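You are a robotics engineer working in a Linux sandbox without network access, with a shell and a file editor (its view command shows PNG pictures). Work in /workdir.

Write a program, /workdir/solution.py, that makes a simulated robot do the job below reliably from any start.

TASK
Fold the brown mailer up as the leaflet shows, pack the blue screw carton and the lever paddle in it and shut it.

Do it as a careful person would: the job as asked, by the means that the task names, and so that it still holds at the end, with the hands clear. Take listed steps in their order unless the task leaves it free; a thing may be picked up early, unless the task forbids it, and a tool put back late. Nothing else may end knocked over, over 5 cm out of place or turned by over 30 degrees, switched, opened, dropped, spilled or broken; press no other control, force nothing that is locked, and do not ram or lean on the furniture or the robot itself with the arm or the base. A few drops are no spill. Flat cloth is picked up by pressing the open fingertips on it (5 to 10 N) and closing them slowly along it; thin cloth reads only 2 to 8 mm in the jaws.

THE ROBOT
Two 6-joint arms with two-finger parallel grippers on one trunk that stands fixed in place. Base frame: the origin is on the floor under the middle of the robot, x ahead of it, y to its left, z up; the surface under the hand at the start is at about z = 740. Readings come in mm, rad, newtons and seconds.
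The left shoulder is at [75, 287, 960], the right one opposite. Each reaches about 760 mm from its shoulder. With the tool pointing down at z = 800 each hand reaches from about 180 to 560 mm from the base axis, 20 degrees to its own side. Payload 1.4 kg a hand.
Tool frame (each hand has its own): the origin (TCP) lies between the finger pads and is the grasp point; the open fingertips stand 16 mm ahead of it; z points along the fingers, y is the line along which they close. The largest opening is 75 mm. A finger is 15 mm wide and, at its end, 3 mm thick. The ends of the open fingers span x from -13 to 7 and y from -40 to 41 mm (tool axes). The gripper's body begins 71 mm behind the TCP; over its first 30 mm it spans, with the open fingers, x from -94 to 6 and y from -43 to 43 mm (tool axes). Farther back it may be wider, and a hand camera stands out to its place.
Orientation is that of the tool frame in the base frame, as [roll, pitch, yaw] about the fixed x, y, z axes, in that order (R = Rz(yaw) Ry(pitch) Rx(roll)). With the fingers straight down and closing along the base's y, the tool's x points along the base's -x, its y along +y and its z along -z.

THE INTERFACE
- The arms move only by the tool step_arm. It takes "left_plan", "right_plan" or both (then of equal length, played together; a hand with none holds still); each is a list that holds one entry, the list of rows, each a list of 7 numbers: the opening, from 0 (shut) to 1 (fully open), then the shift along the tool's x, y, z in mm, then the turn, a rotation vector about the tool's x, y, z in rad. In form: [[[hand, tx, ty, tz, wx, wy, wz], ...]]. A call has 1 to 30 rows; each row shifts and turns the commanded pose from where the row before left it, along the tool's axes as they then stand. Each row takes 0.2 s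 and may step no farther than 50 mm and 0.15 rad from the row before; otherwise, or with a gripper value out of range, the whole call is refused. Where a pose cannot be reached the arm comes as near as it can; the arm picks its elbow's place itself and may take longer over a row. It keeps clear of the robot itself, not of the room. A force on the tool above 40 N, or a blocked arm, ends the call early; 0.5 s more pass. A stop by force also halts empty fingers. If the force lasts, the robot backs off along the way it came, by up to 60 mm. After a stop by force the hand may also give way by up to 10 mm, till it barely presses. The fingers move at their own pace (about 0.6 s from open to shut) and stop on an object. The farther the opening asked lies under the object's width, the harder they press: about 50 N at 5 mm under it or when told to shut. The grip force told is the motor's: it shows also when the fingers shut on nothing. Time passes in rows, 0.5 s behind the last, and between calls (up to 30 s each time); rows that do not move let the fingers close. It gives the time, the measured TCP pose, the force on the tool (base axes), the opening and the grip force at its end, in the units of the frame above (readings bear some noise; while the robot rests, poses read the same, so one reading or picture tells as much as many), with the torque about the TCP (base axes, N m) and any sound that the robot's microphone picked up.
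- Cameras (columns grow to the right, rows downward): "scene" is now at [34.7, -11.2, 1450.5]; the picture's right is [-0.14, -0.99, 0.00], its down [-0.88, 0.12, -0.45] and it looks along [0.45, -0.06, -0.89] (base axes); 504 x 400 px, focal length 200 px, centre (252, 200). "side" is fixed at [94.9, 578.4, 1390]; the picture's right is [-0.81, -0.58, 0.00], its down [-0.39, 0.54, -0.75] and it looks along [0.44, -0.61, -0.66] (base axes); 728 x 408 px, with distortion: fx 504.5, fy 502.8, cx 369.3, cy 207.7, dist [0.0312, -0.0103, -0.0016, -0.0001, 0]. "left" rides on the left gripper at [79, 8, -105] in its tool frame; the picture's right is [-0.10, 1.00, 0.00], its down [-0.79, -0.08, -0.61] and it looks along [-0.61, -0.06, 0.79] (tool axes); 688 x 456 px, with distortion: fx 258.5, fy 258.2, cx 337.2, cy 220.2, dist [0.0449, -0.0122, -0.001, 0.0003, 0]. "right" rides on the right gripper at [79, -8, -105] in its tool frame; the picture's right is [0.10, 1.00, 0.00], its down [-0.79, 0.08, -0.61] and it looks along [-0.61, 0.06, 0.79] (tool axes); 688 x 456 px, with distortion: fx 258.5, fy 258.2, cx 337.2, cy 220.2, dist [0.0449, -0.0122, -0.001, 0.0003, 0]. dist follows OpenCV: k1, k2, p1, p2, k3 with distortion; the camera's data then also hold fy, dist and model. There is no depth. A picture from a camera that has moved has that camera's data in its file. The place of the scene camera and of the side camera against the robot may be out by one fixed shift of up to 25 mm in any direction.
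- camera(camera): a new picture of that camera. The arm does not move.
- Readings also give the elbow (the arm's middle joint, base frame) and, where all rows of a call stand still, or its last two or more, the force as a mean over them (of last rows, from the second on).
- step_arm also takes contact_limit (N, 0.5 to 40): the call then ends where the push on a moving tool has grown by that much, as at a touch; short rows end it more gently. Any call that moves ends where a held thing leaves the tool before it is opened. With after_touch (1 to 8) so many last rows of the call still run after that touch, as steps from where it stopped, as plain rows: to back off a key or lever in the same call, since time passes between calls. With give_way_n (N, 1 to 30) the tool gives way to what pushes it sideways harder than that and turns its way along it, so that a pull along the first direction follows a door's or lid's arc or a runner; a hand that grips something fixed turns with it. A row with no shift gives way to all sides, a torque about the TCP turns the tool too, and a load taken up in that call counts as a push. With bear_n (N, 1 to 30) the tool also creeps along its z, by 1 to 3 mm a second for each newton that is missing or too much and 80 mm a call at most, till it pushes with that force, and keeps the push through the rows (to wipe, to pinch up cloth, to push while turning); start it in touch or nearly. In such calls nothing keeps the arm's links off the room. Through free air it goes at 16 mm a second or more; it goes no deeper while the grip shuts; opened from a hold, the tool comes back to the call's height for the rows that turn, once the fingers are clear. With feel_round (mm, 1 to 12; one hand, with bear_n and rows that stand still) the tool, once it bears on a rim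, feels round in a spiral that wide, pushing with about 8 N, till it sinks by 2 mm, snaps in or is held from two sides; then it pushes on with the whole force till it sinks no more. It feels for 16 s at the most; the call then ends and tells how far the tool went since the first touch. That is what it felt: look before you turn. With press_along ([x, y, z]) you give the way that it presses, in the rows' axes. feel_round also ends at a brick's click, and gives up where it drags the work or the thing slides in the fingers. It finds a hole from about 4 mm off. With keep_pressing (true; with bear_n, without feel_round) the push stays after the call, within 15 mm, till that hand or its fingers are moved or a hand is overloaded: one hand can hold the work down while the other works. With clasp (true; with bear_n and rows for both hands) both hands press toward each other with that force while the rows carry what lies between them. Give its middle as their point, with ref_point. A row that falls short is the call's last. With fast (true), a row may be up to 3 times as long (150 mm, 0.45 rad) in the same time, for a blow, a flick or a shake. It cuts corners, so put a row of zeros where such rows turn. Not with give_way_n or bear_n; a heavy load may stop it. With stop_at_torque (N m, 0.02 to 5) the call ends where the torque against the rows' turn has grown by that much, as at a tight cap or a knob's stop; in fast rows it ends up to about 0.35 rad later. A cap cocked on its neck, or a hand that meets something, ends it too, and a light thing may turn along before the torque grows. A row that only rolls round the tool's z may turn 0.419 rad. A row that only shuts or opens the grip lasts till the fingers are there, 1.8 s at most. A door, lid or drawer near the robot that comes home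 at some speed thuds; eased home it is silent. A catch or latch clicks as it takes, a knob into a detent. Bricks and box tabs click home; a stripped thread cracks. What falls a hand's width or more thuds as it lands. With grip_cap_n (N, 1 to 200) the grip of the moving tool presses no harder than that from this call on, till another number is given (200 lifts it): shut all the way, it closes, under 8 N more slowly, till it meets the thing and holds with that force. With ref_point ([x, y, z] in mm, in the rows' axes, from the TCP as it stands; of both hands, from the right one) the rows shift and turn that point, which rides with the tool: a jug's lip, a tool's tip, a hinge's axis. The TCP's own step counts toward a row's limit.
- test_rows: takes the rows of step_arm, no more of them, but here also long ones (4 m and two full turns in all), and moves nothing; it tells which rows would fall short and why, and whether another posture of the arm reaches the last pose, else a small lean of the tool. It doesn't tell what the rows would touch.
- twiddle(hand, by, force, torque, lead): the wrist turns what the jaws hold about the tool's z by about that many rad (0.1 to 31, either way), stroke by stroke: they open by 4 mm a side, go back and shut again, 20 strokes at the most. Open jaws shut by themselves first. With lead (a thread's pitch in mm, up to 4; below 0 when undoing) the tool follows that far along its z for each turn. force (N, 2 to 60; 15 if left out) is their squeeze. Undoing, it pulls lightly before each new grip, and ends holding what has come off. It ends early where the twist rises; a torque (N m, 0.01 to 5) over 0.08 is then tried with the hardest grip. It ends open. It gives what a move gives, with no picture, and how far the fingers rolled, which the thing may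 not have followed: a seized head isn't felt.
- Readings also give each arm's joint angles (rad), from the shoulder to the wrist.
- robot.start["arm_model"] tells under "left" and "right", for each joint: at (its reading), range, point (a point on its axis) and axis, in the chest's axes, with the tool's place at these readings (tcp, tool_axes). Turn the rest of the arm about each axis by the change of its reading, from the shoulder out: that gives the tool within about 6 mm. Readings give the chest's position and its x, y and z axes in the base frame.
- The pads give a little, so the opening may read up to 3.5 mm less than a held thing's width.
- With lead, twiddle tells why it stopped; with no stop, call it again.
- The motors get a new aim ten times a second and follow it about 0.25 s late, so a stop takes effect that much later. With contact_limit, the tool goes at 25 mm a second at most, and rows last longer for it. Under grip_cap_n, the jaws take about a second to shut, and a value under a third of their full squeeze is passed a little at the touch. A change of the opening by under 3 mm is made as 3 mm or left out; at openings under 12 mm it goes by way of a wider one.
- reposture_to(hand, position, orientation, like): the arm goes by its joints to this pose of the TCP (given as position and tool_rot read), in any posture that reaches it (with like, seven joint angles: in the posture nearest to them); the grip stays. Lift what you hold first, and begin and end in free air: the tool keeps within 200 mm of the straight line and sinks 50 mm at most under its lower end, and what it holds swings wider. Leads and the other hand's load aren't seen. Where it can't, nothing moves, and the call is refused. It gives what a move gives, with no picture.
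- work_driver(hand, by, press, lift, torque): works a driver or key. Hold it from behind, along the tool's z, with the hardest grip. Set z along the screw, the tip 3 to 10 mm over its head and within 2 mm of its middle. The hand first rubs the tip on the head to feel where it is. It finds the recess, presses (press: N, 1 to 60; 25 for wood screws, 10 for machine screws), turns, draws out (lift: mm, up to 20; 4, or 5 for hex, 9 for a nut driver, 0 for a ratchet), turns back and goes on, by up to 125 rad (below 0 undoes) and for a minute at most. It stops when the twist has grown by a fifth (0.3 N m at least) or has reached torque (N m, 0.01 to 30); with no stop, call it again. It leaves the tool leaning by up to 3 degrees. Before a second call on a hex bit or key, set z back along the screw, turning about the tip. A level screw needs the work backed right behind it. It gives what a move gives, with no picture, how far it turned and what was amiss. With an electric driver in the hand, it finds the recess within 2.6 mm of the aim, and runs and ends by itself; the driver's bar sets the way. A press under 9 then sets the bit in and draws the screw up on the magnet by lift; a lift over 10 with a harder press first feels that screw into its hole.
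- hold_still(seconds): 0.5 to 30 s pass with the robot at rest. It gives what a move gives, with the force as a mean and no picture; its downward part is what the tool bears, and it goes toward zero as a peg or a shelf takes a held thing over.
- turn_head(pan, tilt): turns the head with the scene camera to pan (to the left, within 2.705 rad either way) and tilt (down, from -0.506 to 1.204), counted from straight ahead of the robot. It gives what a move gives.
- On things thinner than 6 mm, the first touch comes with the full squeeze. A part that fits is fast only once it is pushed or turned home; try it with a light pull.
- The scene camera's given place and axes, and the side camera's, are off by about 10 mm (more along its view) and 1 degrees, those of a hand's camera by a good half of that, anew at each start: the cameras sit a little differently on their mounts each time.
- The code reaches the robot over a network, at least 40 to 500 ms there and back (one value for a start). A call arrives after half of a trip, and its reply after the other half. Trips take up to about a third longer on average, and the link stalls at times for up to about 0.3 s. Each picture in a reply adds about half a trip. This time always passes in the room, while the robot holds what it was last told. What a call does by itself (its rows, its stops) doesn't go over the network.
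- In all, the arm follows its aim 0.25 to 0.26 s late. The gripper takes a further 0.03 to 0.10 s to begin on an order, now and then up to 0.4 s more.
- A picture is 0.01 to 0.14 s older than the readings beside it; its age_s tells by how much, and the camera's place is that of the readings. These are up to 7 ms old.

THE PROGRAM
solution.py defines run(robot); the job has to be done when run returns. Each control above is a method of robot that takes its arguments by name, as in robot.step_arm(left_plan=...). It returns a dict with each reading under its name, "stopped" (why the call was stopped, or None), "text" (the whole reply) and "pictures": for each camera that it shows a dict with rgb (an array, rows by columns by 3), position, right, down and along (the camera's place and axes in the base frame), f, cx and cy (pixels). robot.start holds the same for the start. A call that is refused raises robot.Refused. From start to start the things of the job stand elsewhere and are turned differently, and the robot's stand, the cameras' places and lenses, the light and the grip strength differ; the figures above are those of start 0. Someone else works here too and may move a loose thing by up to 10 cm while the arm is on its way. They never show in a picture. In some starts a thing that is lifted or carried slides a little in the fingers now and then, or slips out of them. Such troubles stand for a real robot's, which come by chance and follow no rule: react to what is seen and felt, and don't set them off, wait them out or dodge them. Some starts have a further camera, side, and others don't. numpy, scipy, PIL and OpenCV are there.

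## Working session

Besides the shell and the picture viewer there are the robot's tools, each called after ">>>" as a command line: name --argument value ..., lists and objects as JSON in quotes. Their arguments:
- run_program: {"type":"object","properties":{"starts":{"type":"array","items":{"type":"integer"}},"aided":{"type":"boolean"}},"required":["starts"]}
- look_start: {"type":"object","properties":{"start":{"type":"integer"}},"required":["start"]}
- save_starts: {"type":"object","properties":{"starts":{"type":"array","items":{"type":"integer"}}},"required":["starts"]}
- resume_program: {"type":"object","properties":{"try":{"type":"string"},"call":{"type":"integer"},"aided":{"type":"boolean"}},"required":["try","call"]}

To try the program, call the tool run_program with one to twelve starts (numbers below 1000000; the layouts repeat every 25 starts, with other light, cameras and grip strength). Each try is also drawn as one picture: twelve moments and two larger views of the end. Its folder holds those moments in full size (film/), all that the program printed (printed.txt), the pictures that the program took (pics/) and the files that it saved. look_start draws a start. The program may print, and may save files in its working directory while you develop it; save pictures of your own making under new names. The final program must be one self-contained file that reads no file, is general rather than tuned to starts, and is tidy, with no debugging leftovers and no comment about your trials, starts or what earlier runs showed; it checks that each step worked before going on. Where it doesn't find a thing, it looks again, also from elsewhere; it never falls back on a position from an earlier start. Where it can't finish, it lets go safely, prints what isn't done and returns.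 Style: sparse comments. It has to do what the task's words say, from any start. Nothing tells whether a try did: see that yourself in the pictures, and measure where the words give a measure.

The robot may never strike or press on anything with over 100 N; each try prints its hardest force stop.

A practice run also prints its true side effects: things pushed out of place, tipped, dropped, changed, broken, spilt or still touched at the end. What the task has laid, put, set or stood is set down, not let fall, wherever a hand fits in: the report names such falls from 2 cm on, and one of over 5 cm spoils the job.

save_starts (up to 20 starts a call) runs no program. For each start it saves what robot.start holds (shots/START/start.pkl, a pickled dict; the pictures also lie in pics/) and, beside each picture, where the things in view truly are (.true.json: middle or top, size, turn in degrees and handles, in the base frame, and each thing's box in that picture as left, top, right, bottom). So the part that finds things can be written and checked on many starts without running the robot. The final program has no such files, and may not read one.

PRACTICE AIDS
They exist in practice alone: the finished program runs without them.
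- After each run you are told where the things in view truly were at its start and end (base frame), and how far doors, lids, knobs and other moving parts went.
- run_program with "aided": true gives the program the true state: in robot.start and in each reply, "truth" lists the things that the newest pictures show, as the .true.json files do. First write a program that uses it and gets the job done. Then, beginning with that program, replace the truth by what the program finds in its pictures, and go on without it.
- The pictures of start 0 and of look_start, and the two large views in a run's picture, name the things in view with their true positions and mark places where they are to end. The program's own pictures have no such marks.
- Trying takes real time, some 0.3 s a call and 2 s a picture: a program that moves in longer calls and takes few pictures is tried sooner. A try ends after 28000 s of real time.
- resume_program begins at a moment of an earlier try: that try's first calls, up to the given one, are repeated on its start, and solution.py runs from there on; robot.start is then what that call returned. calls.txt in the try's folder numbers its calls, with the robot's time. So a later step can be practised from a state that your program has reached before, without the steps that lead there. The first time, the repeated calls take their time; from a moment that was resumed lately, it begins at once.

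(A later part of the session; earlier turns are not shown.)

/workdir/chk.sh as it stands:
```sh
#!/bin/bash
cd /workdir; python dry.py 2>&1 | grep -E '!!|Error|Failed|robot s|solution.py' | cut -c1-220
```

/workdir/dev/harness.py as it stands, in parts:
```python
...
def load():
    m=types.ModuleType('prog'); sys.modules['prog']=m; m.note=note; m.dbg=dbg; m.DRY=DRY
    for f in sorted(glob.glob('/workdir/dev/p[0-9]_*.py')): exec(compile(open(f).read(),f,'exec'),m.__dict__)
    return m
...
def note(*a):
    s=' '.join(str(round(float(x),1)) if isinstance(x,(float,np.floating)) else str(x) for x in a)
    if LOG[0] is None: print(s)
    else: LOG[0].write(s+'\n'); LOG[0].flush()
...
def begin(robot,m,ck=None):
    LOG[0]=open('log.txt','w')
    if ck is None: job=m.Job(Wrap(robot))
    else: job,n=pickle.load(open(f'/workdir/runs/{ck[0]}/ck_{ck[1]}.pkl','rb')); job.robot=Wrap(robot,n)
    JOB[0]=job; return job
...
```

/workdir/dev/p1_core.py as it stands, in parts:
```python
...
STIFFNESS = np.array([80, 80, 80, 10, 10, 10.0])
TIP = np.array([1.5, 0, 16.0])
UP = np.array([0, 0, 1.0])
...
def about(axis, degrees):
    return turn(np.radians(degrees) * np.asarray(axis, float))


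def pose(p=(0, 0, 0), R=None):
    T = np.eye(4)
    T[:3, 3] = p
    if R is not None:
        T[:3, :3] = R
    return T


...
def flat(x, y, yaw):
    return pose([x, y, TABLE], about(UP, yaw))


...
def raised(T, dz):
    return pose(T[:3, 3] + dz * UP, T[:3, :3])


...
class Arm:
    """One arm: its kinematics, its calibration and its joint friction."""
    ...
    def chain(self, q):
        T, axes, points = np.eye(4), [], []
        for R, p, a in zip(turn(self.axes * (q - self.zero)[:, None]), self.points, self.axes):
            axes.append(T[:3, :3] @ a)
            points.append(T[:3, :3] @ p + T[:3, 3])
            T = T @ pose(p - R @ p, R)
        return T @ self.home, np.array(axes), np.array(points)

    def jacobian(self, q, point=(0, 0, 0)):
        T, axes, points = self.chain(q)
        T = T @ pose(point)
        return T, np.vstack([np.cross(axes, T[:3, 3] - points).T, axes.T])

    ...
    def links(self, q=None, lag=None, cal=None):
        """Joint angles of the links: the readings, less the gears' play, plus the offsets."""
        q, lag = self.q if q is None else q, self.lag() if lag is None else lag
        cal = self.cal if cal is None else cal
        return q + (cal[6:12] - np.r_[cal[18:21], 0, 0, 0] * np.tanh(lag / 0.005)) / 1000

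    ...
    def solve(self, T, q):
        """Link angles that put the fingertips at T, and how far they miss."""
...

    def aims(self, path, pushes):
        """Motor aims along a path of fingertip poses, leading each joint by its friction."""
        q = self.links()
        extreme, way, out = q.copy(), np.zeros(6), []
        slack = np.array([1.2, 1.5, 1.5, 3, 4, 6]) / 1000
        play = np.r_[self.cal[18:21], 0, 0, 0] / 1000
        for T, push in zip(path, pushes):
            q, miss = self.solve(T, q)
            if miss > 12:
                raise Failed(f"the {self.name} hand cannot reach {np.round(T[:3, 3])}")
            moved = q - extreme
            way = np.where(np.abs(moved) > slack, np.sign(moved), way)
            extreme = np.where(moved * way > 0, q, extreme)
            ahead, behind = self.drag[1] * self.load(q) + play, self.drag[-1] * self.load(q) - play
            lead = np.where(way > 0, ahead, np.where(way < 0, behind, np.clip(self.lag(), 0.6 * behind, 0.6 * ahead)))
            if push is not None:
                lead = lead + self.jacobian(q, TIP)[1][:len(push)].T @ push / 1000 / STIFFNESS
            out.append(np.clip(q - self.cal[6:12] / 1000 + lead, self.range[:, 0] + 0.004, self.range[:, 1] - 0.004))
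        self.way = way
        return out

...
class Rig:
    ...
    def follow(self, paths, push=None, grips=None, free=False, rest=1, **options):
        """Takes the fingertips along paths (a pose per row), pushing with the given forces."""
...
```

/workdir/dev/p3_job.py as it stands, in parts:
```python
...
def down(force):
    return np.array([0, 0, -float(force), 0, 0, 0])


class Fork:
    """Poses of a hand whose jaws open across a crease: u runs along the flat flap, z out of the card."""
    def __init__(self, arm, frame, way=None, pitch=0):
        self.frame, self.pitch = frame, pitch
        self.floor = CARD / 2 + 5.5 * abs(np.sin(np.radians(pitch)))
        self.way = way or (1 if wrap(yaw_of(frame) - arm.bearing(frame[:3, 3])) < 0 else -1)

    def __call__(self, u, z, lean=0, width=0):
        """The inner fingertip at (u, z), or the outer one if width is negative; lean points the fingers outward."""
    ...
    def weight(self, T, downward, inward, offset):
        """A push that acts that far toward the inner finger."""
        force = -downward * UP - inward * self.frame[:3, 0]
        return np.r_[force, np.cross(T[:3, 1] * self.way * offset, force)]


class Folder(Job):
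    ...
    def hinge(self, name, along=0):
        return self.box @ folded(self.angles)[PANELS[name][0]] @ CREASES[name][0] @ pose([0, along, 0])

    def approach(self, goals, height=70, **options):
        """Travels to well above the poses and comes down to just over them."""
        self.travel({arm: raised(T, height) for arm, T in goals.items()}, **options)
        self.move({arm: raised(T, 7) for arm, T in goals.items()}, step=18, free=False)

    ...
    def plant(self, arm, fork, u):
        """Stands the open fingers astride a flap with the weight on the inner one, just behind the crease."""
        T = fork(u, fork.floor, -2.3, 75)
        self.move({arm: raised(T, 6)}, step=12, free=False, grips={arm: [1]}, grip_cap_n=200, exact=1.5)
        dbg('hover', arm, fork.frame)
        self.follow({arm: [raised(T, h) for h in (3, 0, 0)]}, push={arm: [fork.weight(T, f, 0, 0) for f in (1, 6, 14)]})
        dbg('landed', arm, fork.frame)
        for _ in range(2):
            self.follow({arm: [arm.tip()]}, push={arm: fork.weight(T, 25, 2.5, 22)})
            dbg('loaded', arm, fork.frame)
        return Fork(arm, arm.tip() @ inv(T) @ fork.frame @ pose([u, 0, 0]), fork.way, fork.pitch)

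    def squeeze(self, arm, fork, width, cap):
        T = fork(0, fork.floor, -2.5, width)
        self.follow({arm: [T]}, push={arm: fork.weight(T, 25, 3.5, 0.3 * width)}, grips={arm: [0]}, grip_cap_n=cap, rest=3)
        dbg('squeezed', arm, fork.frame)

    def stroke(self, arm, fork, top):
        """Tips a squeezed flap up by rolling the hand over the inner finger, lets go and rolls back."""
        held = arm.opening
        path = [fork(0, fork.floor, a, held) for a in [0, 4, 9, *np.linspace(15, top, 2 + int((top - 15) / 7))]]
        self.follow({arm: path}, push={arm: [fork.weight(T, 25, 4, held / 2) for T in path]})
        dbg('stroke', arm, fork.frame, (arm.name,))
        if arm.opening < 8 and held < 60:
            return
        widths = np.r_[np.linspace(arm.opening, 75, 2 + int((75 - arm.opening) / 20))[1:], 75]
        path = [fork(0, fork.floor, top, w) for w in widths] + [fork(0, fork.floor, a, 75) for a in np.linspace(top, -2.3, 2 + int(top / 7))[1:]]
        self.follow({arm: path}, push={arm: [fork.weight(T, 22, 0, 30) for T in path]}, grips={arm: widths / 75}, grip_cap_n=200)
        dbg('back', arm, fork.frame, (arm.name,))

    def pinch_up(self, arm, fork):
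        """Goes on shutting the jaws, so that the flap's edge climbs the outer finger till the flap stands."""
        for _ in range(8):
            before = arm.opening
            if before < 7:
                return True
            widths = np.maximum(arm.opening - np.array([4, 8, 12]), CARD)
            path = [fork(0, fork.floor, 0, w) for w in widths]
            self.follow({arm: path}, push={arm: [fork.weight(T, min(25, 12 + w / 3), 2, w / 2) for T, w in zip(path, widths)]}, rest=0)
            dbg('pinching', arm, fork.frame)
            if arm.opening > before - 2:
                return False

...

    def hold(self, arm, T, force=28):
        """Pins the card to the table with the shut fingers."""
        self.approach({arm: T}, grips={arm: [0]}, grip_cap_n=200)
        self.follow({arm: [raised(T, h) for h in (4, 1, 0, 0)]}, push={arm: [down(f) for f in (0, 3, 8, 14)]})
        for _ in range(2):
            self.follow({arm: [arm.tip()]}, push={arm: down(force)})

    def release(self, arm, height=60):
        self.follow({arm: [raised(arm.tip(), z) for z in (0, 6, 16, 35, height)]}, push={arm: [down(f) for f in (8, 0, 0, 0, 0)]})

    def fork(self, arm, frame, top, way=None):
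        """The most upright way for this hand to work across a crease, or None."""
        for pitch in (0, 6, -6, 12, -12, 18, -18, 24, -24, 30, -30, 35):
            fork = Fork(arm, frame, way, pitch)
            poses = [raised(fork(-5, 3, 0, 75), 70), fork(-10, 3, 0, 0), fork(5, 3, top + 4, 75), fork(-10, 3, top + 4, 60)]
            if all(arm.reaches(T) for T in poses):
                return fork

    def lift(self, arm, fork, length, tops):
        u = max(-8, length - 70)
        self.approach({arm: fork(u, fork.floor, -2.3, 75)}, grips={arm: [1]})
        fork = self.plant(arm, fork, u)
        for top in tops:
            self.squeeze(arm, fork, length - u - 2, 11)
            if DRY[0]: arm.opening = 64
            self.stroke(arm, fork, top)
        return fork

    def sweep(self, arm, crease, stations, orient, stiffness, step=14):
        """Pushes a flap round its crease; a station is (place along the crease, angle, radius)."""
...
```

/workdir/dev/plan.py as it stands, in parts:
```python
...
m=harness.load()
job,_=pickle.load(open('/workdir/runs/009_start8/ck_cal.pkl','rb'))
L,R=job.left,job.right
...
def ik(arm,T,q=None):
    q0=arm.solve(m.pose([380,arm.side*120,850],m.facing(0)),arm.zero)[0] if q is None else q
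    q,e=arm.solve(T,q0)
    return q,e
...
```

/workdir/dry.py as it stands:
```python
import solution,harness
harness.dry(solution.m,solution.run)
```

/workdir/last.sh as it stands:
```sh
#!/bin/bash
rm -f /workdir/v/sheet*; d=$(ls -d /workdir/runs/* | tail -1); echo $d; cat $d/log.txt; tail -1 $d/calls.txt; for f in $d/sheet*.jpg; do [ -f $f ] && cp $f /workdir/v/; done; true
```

```bash
cd /workdir; ./last.sh
```

```text
/workdir/runs/034_start8
#74 carried | box [400.0, -47.0, 742.0] -89.0 0 | front=62
     believed box was off by [-3.7 -8. ] -0.3
#80 hover | box [400.0, -47.0, 742.0] -89.0 0 | front=62
     tip [29.   2.6  7.5] goal [29.5 -0.   8.2] rot err [ 0.6  0.2 -0.2] F [  4.4 -16.6   2.1] open 75.0 grip 0.0
#81 landed | box [400.0, -47.0, 742.0] -89.0 0 | front=62
     tip [27.7 -1.4 -2.3] goal [29.5 -0.   2.2] rot err [-0.2 -0.1  0.1] F [  0.    1.3 -18.2] open 74.9 grip 0.1
#82 loaded | box [400.0, -47.0, 742.0] -89.0 0 | front=62
     tip [27.8 -6.9 -9.1] goal [27.7 -1.4 -2.3] rot err [-1.1 -0.4  0.1] F [ -0.4  -2.4 -26. ] open 74.9 grip 0.1
#83 loaded | box [400.0, -47.0, 742.0] -89.0 0 | front=62
     tip [27.1 -6.6 -9. ] goal [27.8 -6.9 -9.1] rot err [ 0.1 -0.1  0.1] F [ -2.1  -0.6 -27.6] open 74.9 grip 0.1
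#84 squeezed | box [400.0, -48.0, 742.0] -89.0 0 | front=62
     tip [31.1 -0.7  1.3] goal [30.8 -0.   2.4] rot err [-0.4  0.2 -0.4] F [-11.2  20.9 -27.3] open 60.7 grip 14.6
  [ 85 stopped in row 4 (right hand) : the arm was blocked (hand on something outside); the commanded pose is now the measured one ]
  [ 85 STOPPED stopped in row 4 (right hand): the arm was blocked (hand on something outside); the commanded pose is now the measured one ]
   j.lift(R,j.fork(R,j.hinge(("wing",1)),30),55.7,(30,30)); j.release(R)
    ~~~~~~^^^^^^^^^^^^^^^^^^^^^^^^^^^^^^^^^^^^^^^^^^^^^^^^^
  File "/workdir/dev/p3_job.py", line 205, in lift
    self.stroke(arm, fork, top)
    ~~~~~~~~~~~^^^^^^^^^^^^^^^^
  File "/workdir/dev/p3_job.py", line 142, in stroke
    self.follow({arm: path}, push={arm: [fork.weight(T, 25, 4, held / 2) for T in path]})
    ~~~~~~~~~~~^^^^^^^^^^^^^^^^^^^^^^^^^^^^^^^^^^^^^^^^^^^^^^^^^^^^^^^^^^^^^^^^^^^^^^^^^^
  File "/workdir/dev/p1_core.py", line 270, in follow
    self.send(aims, grips, **options)
    ~~~~~~~~~^^^^^^^^^^^^^^^^^^^^^^^^
  File "/workdir/dev/p1_core.py", line 252, in send
    raise Failed(f"a move was cut short: {trouble} {reply.get(trouble, '')}")
prog.Failed: a move was cut short: stopped in row 4 (right hand): the arm was blocked (hand on something outside); the commanded pose is now the measured one 

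== checkpoint end call 85 t 153.0
real s 41.2 {'step_arm': array([15., 40., 31.]), 'camera': array([1., 1., 0.])}
85 153.0 s step_arm
```

```bash
cd /workdir; tail -4 runs/034_start8/calls.txt; ls runs/034_start8; cat > /tmp/s4.py <<'E'
import sys; sys.path.insert(0,'/workdir/dev')
from plan import *
job.__class__=m.Folder
def show(tag,arm,T,F):
    q=ik(arm,T)[0]; A,J=arm.jacobian(q,m.TIP); d=J[:3].T@F/1000/m.STIFFNESS
    B=arm.chain(q+d)[0]; A=arm.chain(q)[0]
    print(tag,np.round(d*1000),B[:3,3]-A[:3,3],m.gap(A,B))
job.box=m.flat(385,-50,-89); f=m.Fork(R,job.hinge(('wing',1)),pitch=24)
show('wing',R,f(0,3,0,60),f.frame[:3,:3]@[-11,21,-27]); show('wing',R,f(0,3,0,60),np.array([0,0,-25.]))
job.box=m.flat(411,-15,-79); f=m.Fork(L,job.hinge('front',-28),pitch=25)
show('front',L,f(0,3,0,60),np.array([0,0,-25.])); show('front',L,f(0,3,42,60),np.array([0,0,-25.]))
E
python /tmp/s4.py; grep -il blocked runs/*/log.txt
```

```text
82 148.6 s step_arm
83 149.8 s step_arm
84 151.4 s step_arm
85 153.0 s step_arm
calls.txt
ck_end.pkl
film
film.png
log.txt
pics
printed.txt
sheet0.jpg
solution.py
view_74.pkl
wing [  36.  111.   -5. -422. -122.   50.] [ 57.3  62.8 -19.1] (np.float64(87.18251270779612), np.float64(0.34928775625391156))
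wing [  0. 160.  91. 152. -20.  -0.] [-107.5  -27.9  -94. ] (np.float64(145.53755550222303), np.float64(0.40331178758582326))
front [  0. 119.  73. 143.  45.  -0.] [-59.1  73.4 -53.7] (np.float64(108.47875451567138), np.float64(0.3376955583239156))
front [   0.  115.   44. -202.  271.  -76.] [ 21.7  36.1 -87. ] (np.float64(96.65158888540128), np.float64(0.29145710497754174))
runs/034_start8/log.txt
```

```bash
cd /workdir; cat > /tmp/s4.py <<'E'
import sys; sys.path.insert(0,'/workdir/dev')
from plan import *
job.__class__=m.Folder
def show(tag,arm,f,w,angles):
    arm.q=arm.aim=ik(arm,f(0,3,-2.5,w))[0]
    path=[f(0,3,a,w) for a in angles]
    aims=arm.aims(path,[f.weight(T,25,4,w/2) for T in path]); q=arm.q
    for a,T,x in zip(angles,path,aims):
        q=arm.solve(T,q)[0]; d,r=m.gap(arm.chain(q)[0],arm.chain(x)[0]); print(tag,a,np.round(np.degrees(q)),np.round((x-q)*1000),round(d),round(r,2))
job.box=m.flat(385,-50,-89); f=m.Fork(R,job.hinge(('wing',1)),pitch=24)
show('wing',R,f,61,[0,4,9,15,22,30])
job.box=m.flat(411,-15,-79); f=m.Fork(L,job.hinge('front',-28),pitch=25)
show('front',L,f,62,[0,9,22,32,42])
print(np.degrees(R.range))
E
python /tmp/s4.py
```

```text
wing 0 [16. 57. 71. 29. 96. 14.] [ 30. 190.  65. 164.  -3. -13.] 152 0.42
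wing 4 [ 18.  58.  68.  31. 100.  14.] [ 30. 190.  64. 150. -34.  -5.] 149 0.41
wing 9 [ 19.  60.  65.  34. 105.  14.] [ 30. 190.  62. 130. -73.  -9.] 145 0.39
wing 15 [ 21.  62.  60.  39. 111.  14.] [  30.  189.   60.  102. -118.    3.] 142 0.37
wing 22 [ 24.  66.  53.  45. 118.  14.] [  30.  189.   57.   66. -170.   17.] 140 0.35
wing 30 [ 26.  72.  42.  53. 126.  15.] [  30.  188.   53.   19. -225.   66.] 142 0.32
front 0 [ 47.  34. 116.   9.  77. -30.] [-22. 141.  46. 152.  25.  15.] 107 0.35
front 9 [ 43.  37. 109.  18.  69. -31.] [-22. 141.  42.  87.  88. -22.] 93 0.28
front 22 [ 38.  43.  97.  33.  58. -34.] [-22. 140.  33. -22. 169. -49.] 84 0.21
front 32 [ 35.  50.  86.  45.  50. -37.] [ -22.  139.   24. -113.  219.  -69.] 89 0.22
front 42 [ 33.  59.  73.  60.  44. -42.] [ -22.  138.   16. -206.  250.  -87.] 103 0.27
[[-148.  173.]
 [ -88.  118.]
 [   2.  175.]
 [ -88.   88.]
 [   2.  178.]
 [-118.  118.]]
```

```bash
cd /workdir; cp solution.py /tmp/sol_sweep.py; cat > solution.py <<'E'
import sys; sys.path.insert(0,'/workdir/dev')
from harness import *
m=load(); globals().update({k:v for k,v in m.__dict__.items() if k[0]!='_'})
@guard
def run(robot):
    j=begin(robot,m,('009_start8','cal')); j.__class__=Folder; L,R=j.left,j.right
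    for x,y,pitch in ((580,-420,24),(420,-400,0)):
        f=Fork(R,pose([x,y,741.5],about(UP,-90)),pitch=pitch)
        T=f(0,f.floor-3,0,0); j.approach({R:T},grips={R:[0]})
        j.follow({R:[raised(T,h) for h in (3,0,0)]},push={R:[down(k) for k in (1,6,14)]})
        try:
            for F in (18,21,24,27,30,33):
                j.follow({R:[R.tip()]},push={R:down(F)}); A=R.tip()
                j.follow({R:[A@pose(R=about([1,0,0],a)) for a in (-2,-5,-8,-11,-14,-11,-8,-4,0)]},push={R:down(F)})
                note(F,'lag',np.round(R.lag()*1000),np.round(gap(R.chain(R.q)[0],R.chain(R.aim)[0]),2),j.robot.last['right_contact_force'])
        except Failed as e: note('F',F,e)
        j.release(R,80)
E
./chk.sh
```

```text
 robot s 63.6
```

>>> resume_program --try "009_start8" --call 41

```text
start 8: the program ran to its end; ended at 132 s after 27 calls; force stops 0; side effects: none; picture: runs/035_start8/film.png
truly, at the start (base frame, mm): brown mailer middle [426.0, -13.0, 741.0], turned -79.0 degrees; blue screw carton middle [332.0, 430.0, 750.0], turned -137.0 degrees; brown mailer inside top [430.0, -12.0, 743.0], turned -79.0 degrees; lever paddle middle [528.0, -310.0, 748.0], turned -148.0 degrees; brown mailer left inner wall middle [388.0, 180.0, 741.0], turned to 0.0 degrees (shut 90.0, open 0.0); brown mailer right front ear middle [361.0, -143.0, 741.0], turned to -0.0 degrees (shut 90.0, open 0.0); brown mailer left wall top middle [395.0, 146.0, 741.0], turned to 0.0 degrees (shut 90.0, open 0.0); brown mailer left outer wall middle [402.0, 111.0, 741.0], turned to -0.0 degrees (shut 90.0, open 0.0); brown mailer front wall middle [339.0, -30.0, 741.0], turned to 0.0 degrees (shut 90.0, open 0.0); brown mailer left front ear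 middle [318.0, 83.0, 741.0], turned to -0.0 degrees (shut 90.0, open 0.0); brown mailer right outer wall middle [450.0, -137.0, 741.0], turned to -0.0 degrees (shut 90.0, open 0.0); brown mailer right wall top middle [456.0, -172.0, 741.0], turned to 0.0 degrees (shut 90.0, open 0.0); brown mailer left back ear middle [490.0, 116.0, 741.0], turned to 0.0 degrees (shut 90.0, open 0.0); brown mailer right inner wall middle [463.0, -207.0, 741.0], turned to 0.0 degrees (shut 90.0, open 0.0); brown mailer right back ear middle [534.0, -109.0, 741.0], turned to 0.0 degrees (shut 90.0, open 0.0); brown mailer back wall middle [513.0, 4.0, 741.0], turned to -0.0 degrees (shut 90.0, open 0.0)
truly, at the end (base frame, mm): brown mailer middle [426.0, -13.0, 741.0], turned -79.0 degrees; blue screw carton middle [332.0, 430.0, 750.0], turned -137.0 degrees; brown mailer inside top [430.0, -12.0, 743.0], turned -79.0 degrees; lever paddle middle [528.0, -310.0, 748.0], turned -148.0 degrees; brown mailer right inner wall middle [463.0, -207.0, 741.0], turned to 0.0 degrees (shut 90.0, open 0.0); brown mailer right wall top middle [456.0, -172.0, 741.0], turned to 0.0 degrees (shut 90.0, open 0.0); brown mailer right outer wall middle [450.0, -137.0, 741.0], turned to -0.0 degrees (shut 90.0, open 0.0); brown mailer right front ear middle [361.0, -143.0, 741.0], turned to -0.0 degrees (shut 90.0, open 0.0); brown mailer right back ear middle [534.0, -109.0, 741.0], turned to 0.0 degrees (shut 90.0, open 0.0); brown mailer left inner wall middle [388.0, 180.0, 741.0], turned to 0.0 degrees (shut 90.0, open 0.0); brown mailer left wall top middle [395.0, 146.0, 741.0], turned to 0.0 degrees (shut 90.0, open 0.0); brown mailer right lid wing middle [619.0, -84.0, 741.0], turned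 to 0.0 degrees (shut 90.0, open 0.0); brown mailer front wall middle [339.0, -30.0, 741.0], turned to 0.0 degrees (shut 90.0, open 0.0); brown mailer left outer wall middle [402.0, 111.0, 741.0], turned to -0.0 degrees (shut 90.0, open 0.0); brown mailer left front ear middle [318.0, 83.0, 741.0], turned to -0.0 degrees (shut 90.0, open 0.0); brown mailer back wall middle [513.0, 4.0, 741.0], turned to -0.0 degrees (shut 90.0, open 0.0)
truly, parts that move: brown mailer left inner wall turns from 90 (shut) to 0 (open) degrees: 0 at the start, 0 to 0 on the way, 0 at the end; brown mailer right front ear turns from 90 (shut) to 0 (open) degrees: -0 at the start, -0 to -0 on the way, -0 at the end; brown mailer left wall top turns from 90 (shut) to 0 (open) degrees: 0 at the start, 0 to 0 on the way, 0 at the end; brown mailer left outer wall turns from 90 (shut) to 0 (open) degrees: -0 at the start, -0 to -0 on the way, -0 at the end; brown mailer front wall turns from 90 (shut) to 0 (open) degrees: 0 at the start, 0 to 0 on the way, 0 at the end; brown mailer left front ear turns from 90 (shut) to 0 (open) degrees: -0 at the start, -0 to -0 on the way, -0 at the end; brown mailer right outer wall turns from 90 (shut) to 0 (open) degrees: -0 at the start, -0 to -0 on the way, -0 at the end; brown mailer right wall top turns from 90 (shut) to 0 (open) degrees: 0 at the start, 0 to 0 on the way, 0 at the end
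```

```bash
cd /workdir; ./last.sh
```

```text
/workdir/runs/035_start8
18 lag [ 2. 89. 56. 95. 34. 18.] [90.1  0.2] [8.0, -3.6, 14.7]
21 lag [  6. 102.  79. 100.  36.  20.] [107.2   0.3] [5.9, -2.6, 16.7]
24 lag [  5. 121.  89. 118.  43.  24.] [124.7   0.3] [8.1, -2.0, 19.1]
  [ 51 stopped in row 2 (right hand) : the arm was blocked (hand on something outside); the commanded pose is now the measured one ]
  [ 51 STOPPED stopped in row 2 (right hand): the arm was blocked (hand on something outside); the commanded pose is now the measured one ]
F 27 a move was cut short: stopped in row 2 (right hand): the arm was blocked (hand on something outside); the commanded pose is now the measured one 
18 lag [   5.   41.   46. -128.    3.   14.] [26.6  0. ] [6.3, -3.0, 17.4]
21 lag [   8.   54.   49. -139.    2.   11.] [31.6  0. ] [4.5, -2.0, 19.4]
24 lag [   2.   69.   50. -146.   -3.    4.] [37.1  0. ] [4.2, -1.3, 22.7]
27 lag [   6.   81.   62. -169.   -2.   10.] [43.6  0. ] [4.1, -0.7, 25.6]
30 lag [   5.   94.   68. -188.   -2.   11.] [49.5  0. ] [2.9, -1.8, 29.9]
33 lag [   7.  110.   67. -196.    2.   10.] [55.1  0. ] [4.2, -0.8, 32.8]
== checkpoint end call 68 t 131.7
real s 56.4 {'step_arm': array([27., 56., 56.])}
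68 131.7 s step_arm
```

```bash
cd /workdir
python - <<'E'
s=open('dev/p1_core.py').read()
s=s.replace('''    def aims(self, path, pushes):''','''    def strength(self, T, most=30):
        """How hard the soft joints can press down at T before the arm counts as blocked."""
        q = self.solve(T, self.links())[0]
        J = self.jacobian(q, TIP)[1]
        give = J[:3] @ (J[2] / 1000 / STIFFNESS)
        return min(most, 100 / np.linalg.norm(give))

    def aims(self, path, pushes):''')
open('dev/p1_core.py','w').write(s)
s=open('dev/p3_job.py').read()
s=s.replace('''        self.way = way or''','''        self.way = way or''')
s=s.replace('''(frame[:3, 3])) < 0 else -1)
''','''(frame[:3, 3])) < 0 else -1)
        self.force = arm.strength(self(0, 0, 0, 70), 28)
''')
s=s.replace('''        """A push that acts that far toward the inner finger."""
        force = -downward * UP - inward * self.frame[:3, 0]''','''        """A push, in shares of the full one, that acts that far toward the inner finger."""
        force = -self.force * (downward * UP + inward * self.frame[:3, 0])''')
s=s.replace("fork.weight(T, f, 0, 0) for f in (1, 6, 14)","fork.weight(T, f, 0, 0) for f in (0.05, 0.25, 0.55)")
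s=s.replace("fork.weight(T, 25, 2.5, 22)","fork.weight(T, 1, 0.1, 22)")
s=s.replace("fork.weight(T, 25, 3.5, 0.3 * width)}, grips={arm: [0]}, grip_cap_n=cap","fork.weight(T, 1, 0.14, 0.3 * width)}, grips={arm: [0]}, grip_cap_n=0.44 * fork.force")
s=s.replace("def squeeze(self, arm, fork, width, cap)","def squeeze(self, arm, fork, width)").replace("length - u - 2, 11)","length - u - 2)")
s=s.replace("fork.weight(T, 25, 4, held / 2)","fork.weight(T, 1, 0.16, held / 2)").replace("fork.weight(T, 22, 0, 30)","fork.weight(T, 0.85, 0, 30)")
s=s.replace("fork.weight(T, min(25, 12 + w / 3), 2, w / 2)","fork.weight(T, min(1, 0.5 + w / 75), 0.08, w / 2)")
s=s.replace("def hold(self, arm, T, force=28):","def hold(self, arm, T):").replace('''        self.approach({arm: T}, grips={arm: [0]}, grip_cap_n=200)
''','''        force = arm.strength(T)
        note('hold', force)
        self.approach({arm: T}, grips={arm: [0]}, grip_cap_n=200)
''')
s=s.replace("        fork = self.plant(arm, fork, u)\n","        note('lift', fork.pitch, fork.force)\n        fork = self.plant(arm, fork, u)\n")
open('dev/p3_job.py','w').write(s)
E
cp /tmp/sol_sweep.py solution.py; ./chk.sh; grep -E '^(lift|hold)' /tmp/dry/log.txt
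```

```text
 robot s 86.4
lift 24 16.6
hold 18.1
hold 30
```

```bash
cd /workdir; sed -i 's/j.slant(\[-60,-20,4\],-20,30,-100)/j.slant([-58,-22,4],-20,18,-100)/; s/(-58,95,112)\],O,4); dbg(.95.,R,B,(.scene.,))\n//' solution.py; python - <<'E'
s=open('/workdir/solution.py').read()
s=s.replace("j.sweep(R,B,[(-65,65,122),(-58,95,112)],O,4)","j.sweep(R,B,[(-65,65,122),(-58,88,112)],O,4)").replace("[(-58,95,112),(-58,35,122)]","[(-58,88,112),(-58,35,122)]")
open('/workdir/solution.py','w').write(s)
E
./chk.sh; grep -E '^(lift|hold)' /tmp/dry/log.txt
```

```text
 robot s 85.80000000000001
lift 24 16.6
hold 22.2
hold 30
```

>>> resume_program --try "033_start8" --call 69 --aided true

```text
start 8: the program ran to its end; ended at 224 s after 60 calls; force stops 0; side effects: spares left inner is still touched; picture: runs/036_start8/film.png
truly, at the start (base frame, mm): brown mailer middle [426.0, -13.0, 741.0], turned -79.0 degrees; blue screw carton middle [332.0, 430.0, 750.0], turned -137.0 degrees; brown mailer inside top [430.0, -12.0, 743.0], turned -79.0 degrees; lever paddle middle [528.0, -310.0, 748.0], turned -148.0 degrees; brown mailer left inner wall middle [388.0, 180.0, 741.0], turned to 0.0 degrees (shut 90.0, open 0.0); brown mailer right front ear middle [361.0, -143.0, 741.0], turned to -0.0 degrees (shut 90.0, open 0.0); brown mailer left wall top middle [395.0, 146.0, 741.0], turned to 0.0 degrees (shut 90.0, open 0.0); brown mailer left outer wall middle [402.0, 111.0, 741.0], turned to -0.0 degrees (shut 90.0, open 0.0); brown mailer front wall middle [339.0, -30.0, 741.0], turned to 0.0 degrees (shut 90.0, open 0.0); brown mailer left front ear middle [318.0, 83.0, 741.0], turned to -0.0 degrees (shut 90.0, open 0.0); brown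 mailer right outer wall middle [450.0, -137.0, 741.0], turned to -0.0 degrees (shut 90.0, open 0.0); brown mailer right wall top middle [456.0, -172.0, 741.0], turned to 0.0 degrees (shut 90.0, open 0.0); brown mailer left back ear middle [490.0, 116.0, 741.0], turned to 0.0 degrees (shut 90.0, open 0.0); brown mailer right inner wall middle [463.0, -207.0, 741.0], turned to 0.0 degrees (shut 90.0, open 0.0); brown mailer right back ear middle [534.0, -109.0, 741.0], turned to 0.0 degrees (shut 90.0, open 0.0); brown mailer back wall middle [513.0, 4.0, 741.0], turned to -0.0 degrees (shut 90.0, open 0.0)
truly, at the end (base frame, mm): brown mailer middle [400.0, -48.0, 742.0], turned -89.0 degrees; blue screw carton middle [332.0, 430.0, 750.0], turned -137.0 degrees; brown mailer inside top [404.0, -47.0, 743.0], turned -89.0 degrees; lever paddle middle [525.0, -308.0, 748.0], turned -142.0 degrees; brown mailer left inner wall middle [395.0, 150.0, 741.0], turned to 0.2 degrees (shut 90.0, open 0.0); brown mailer left wall top middle [396.0, 114.0, 741.0], turned to -0.2 degrees (shut 90.0, open 0.0); brown mailer left outer wall middle [397.0, 78.0, 742.0], turned to -0.0 degrees (shut 90.0, open 0.0); brown mailer left front ear middle [326.0, 66.0, 769.0], turned to 0.0 degrees (shut 90.0, open 0.0); brown mailer left back ear middle [485.0, 70.0, 742.0], turned to 0.9 degrees (shut 90.0, open 0.0); brown mailer right back ear middle [491.0, -160.0, 742.0], turned to 0.2 degrees (shut 90.0, open 0.0); brown mailer back wall middle [489.0, -45.0, 742.0], turned to 0.2 degrees (shut 90.0, open 0.0); brown mailer right lid wing middle [579.0, -145.0, 755.0], turned to 35.3 degrees (shut 90.0, open 0.0); brown mailer right outer wall middle [403.0, -173.0, 742.0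], turned to 0.0 degrees (shut 90.0, open 0.0); brown mailer lid middle [576.0, -43.0, 742.0], turned to -0.3 degrees (shut 90.0, open 0.0); brown mailer right wall top middle [404.0, -209.0, 742.0], turned to 0.0 degrees (shut 90.0, open 0.0); brown mailer right front ear middle [332.0, -164.0, 769.0], turned to 0.0 degrees (shut 90.0, open 0.0)
truly, parts that move: brown mailer left inner wall turns from 90 (shut) to 0 (open) degrees: 0 at the start, 0 to 0.2 on the way, 0.2 at the end; brown mailer right front ear turns from 90 (shut) to 0 (open) degrees: -0 at the start, -0 to -0 on the way, 0 at the end; brown mailer left wall top turns from 90 (shut) to 0 (open) degrees: 0 at the start, -0.2 to 0 on the way, -0.2 at the end; brown mailer left outer wall turns from 90 (shut) to 0 (open) degrees: -0 at the start, -0 to 0.9 on the way, -0 at the end; brown mailer front wall turns from 90 (shut) to 0 (open) degrees: 0 at the start, 0 to 90.8 on the way, 62.2 at the end; brown mailer left front ear turns from 90 (shut) to 0 (open) degrees: -0 at the start, -0 to -0 on the way, 0 at the end; brown mailer right outer wall turns from 90 (shut) to 0 (open) degrees: -0 at the start, -0 to 0.1 on the way, 0 at the end; brown mailer right wall top turns from 90 (shut) to 0 (open) degrees: 0 at the start, 0 to 0 on the way, 0 at the end
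```

```bash
cd /workdir; ./last.sh
```

```text
/workdir/runs/036_start8
#74 carried | box [400.0, -47.0, 742.0] -89.0 0 | front=62
     believed box was off by [-3.7 -8. ] -0.3
lift 24 16.2
#80 hover | box [400.0, -47.0, 742.0] -89.0 0 | front=62
     tip [29.2  1.4  7.7] goal [29.5 -0.   8.2] rot err [ 0.4  0.2 -0.2] F [-1.4  4.4  7.2] open 75.0 grip 0.0
#81 landed | box [400.0, -47.0, 742.0] -89.0 0 | front=62
     tip [26.8 -0.1 -0.6] goal [29.5 -0.   2.2] rot err [-0.   0.   0.2] F [  3.3  -9.3 -13. ] open 74.9 grip 0.1
#82 loaded | box [400.0, -47.0, 742.0] -89.0 0 | front=62
     tip [28.2 -3.4 -5.2] goal [26.8 -0.1 -0.6] rot err [-0.5 -0.4 -0.1] F [ -1.5   3.3 -17.3] open 74.9 grip 0.1
#83 loaded | box [400.0, -47.0, 742.0] -89.0 0 | front=62
     tip [27.9 -3.4 -5.2] goal [28.2 -3.4 -5.2] rot err [-0. -0.  0.] F [ -0.9  -1.7 -18.4] open 74.9 grip 0.0
#84 squeezed | box [400.0, -48.0, 742.0] -89.0 0 | front=62
     tip [32.1  1.5  4.3] goal [30.8  0.   2.4] rot err [ 0.2  0.4 -0.4] F [-10.8  22.8 -18.6] open 60.0 grip 3.7
#86 stroke | box [400.0, -48.0, 742.0] -89.0 0 | front=62 Rwing=33
     tip [23.9  5.9 20. ] goal [26.   0.  18.7] rot err [ 1.2  1.3 -0.1] F [-36.7  50.1 -16.1] open 54.5 grip 4.0
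#88 back | box [400.0, -48.0, 742.0] -89.0 0 | front=62 Rwing=12
     tip [44.4  2.7  7.2] goal [37.5  0.   2.2] rot err [ 1.2 -0.5 -0.7] F [  0.7  -1.9 -11.1] open 74.9 grip 0.1
#89 squeezed | box [400.0, -49.0, 742.0] -89.0 0 | front=62 Rwing=12
     tip [33.   0.5  4.5] goal [30.8  0.   2.4] rot err [-0.1  0.6 -0.6] F [-11.6  24.4 -18.9] open 54.2 grip 5.8
#91 stroke | box [400.0, -49.0, 742.0] -89.0 0 | front=62 Rwing=47
     tip [25.7  6.6 21.2] goal [23.5 -0.  17.3] rot err [ 1.3  0.2 -0.4] F [-29.5  38.1 -16.8] open 48.6 grip 14.0
#93 back | box [400.0, -48.0, 742.0] -89.0 0 | front=62 Rwing=17
     tip [44.5  1.7  7.1] goal [37.5  0.   2.2] rot err [ 1.  -0.6 -0.6] F [  0.6  -1.4 -11.2] open 74.9 grip 0.1
#95 truth | box [400.0, -48.0, 742.0] -89.0 0 | front=62 Rwing=17
     believed box was off by [-1.  0.] 0.0
== checkpoint wing call 95 t 167.8
hold 21.8
#101 held | box [400.0, -48.0, 741.0] -89.0 0 | front=62 Rwing=17
     tip [-64.5 -29.3  -0.7] goal [-63.5 -29.7  -1. ] rot err [ 0.  -0.1  0.1] F [  1.8   1.4 -24.3] open 0.0 grip 41.9
#105 under | box [400.0, -48.0, 741.0] -89.0 0 | front=62 Rwing=17
     tip [130.6 188.2   4.6] goal [125. 187.   5.] rot err [-0.1 -0.1 -0.8] F [ -8.7 -25.5   7.3] open 0.0 grip 37.2
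== checkpoint under call 105 t 186.3
#107 20 | box [400.0, -48.0, 741.0] -89.0 0 | back=6 front=62 Rwing=47
     tip [ 121.5 -104.1   39.2] goal [122.2 -98.   44.5] rot err [-0.7  0.6 -0.5] F [-30.9   8.2   7.4] open 0.0 grip 38.0
#109 65 | box [400.0, -48.0, 741.0] -89.0 0 | front=62 Rwing=35
     tip [ 42.2 -64.1 104.3] goal [ 51.6 -65.  110.6] rot err [-0.1  2.2  0.1] F [-11.5   2.3   4.9] open 0.0 grip 37.5
#111 95 | box [400.0, -48.0, 741.0] -89.0 0 | front=62 Rwing=35
     tip [ -9.1 -58.8 105.3] goal [  3.9 -58.  111.9] rot err [0.1 3.2 0.2] F [-12.3   4.    4.3] open 0.0 grip 37.2
#113 35 | box [400.0, -48.0, 741.0] -89.0 0 | front=62 Rwing=35
     tip [101.6 -56.6  72.1] goal [ 99.9 -58.   70. ] rot err [-0.1 -0.4  0.4] F [17.5 -2.6 -3.4] open 0.0 grip 37.2
#115 truth | box [400.0, -48.0, 741.0] -89.0 0 | front=62 Rwing=35
     believed box was off by [0. 0.] 0.0
== checkpoint half call 115 t 200.5
hold 30
#122 95 | box [400.0, -48.0, 742.0] -89.0 0 | front=62
     tip [-23.3 -58.  103.1] goal [ -9.8 -58.  111.6] rot err [0.1 3.6 0.4] F [-16.    4.1   5.4] open 0.0 grip 37.3
#124 135 | box [400.0, -48.0, 742.0] -89.0 0 | front=62
     tip [-86.9 -62.2  56.6] goal [-70.7 -58.   70.7] rot err [-2.2  3.6 -0.6] F [ 2.8  2.9 -8.6] open 0.0 grip 37.3
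#126 165 | box [400.0, -48.0, 742.0] -89.0 0 | front=62
     tip [-84.3 -62.4  13.6] goal [-82.1 -58.   22. ] rot err [-1.9  0.7 -0.6] F [ 12.    3.1 -11.3] open 0.0 grip 37.7
#129 rel | box [400.0, -48.0, 742.0] -89.0 0 | Rwing=35
     tip [ 31.1 -57.5 112.5] goal [ 29.8 -58.  111.1] rot err [ 0.4 -0.6  0.2] F [18.9 -3.3 -1. ] open 0.0 grip 37.3
== checkpoint end call 129 t 223.1
real s 165.0 {'step_arm': array([ 42., 144., 101.]), 'camera': array([18., 20.,  0.])}
129 224.0 s camera
```

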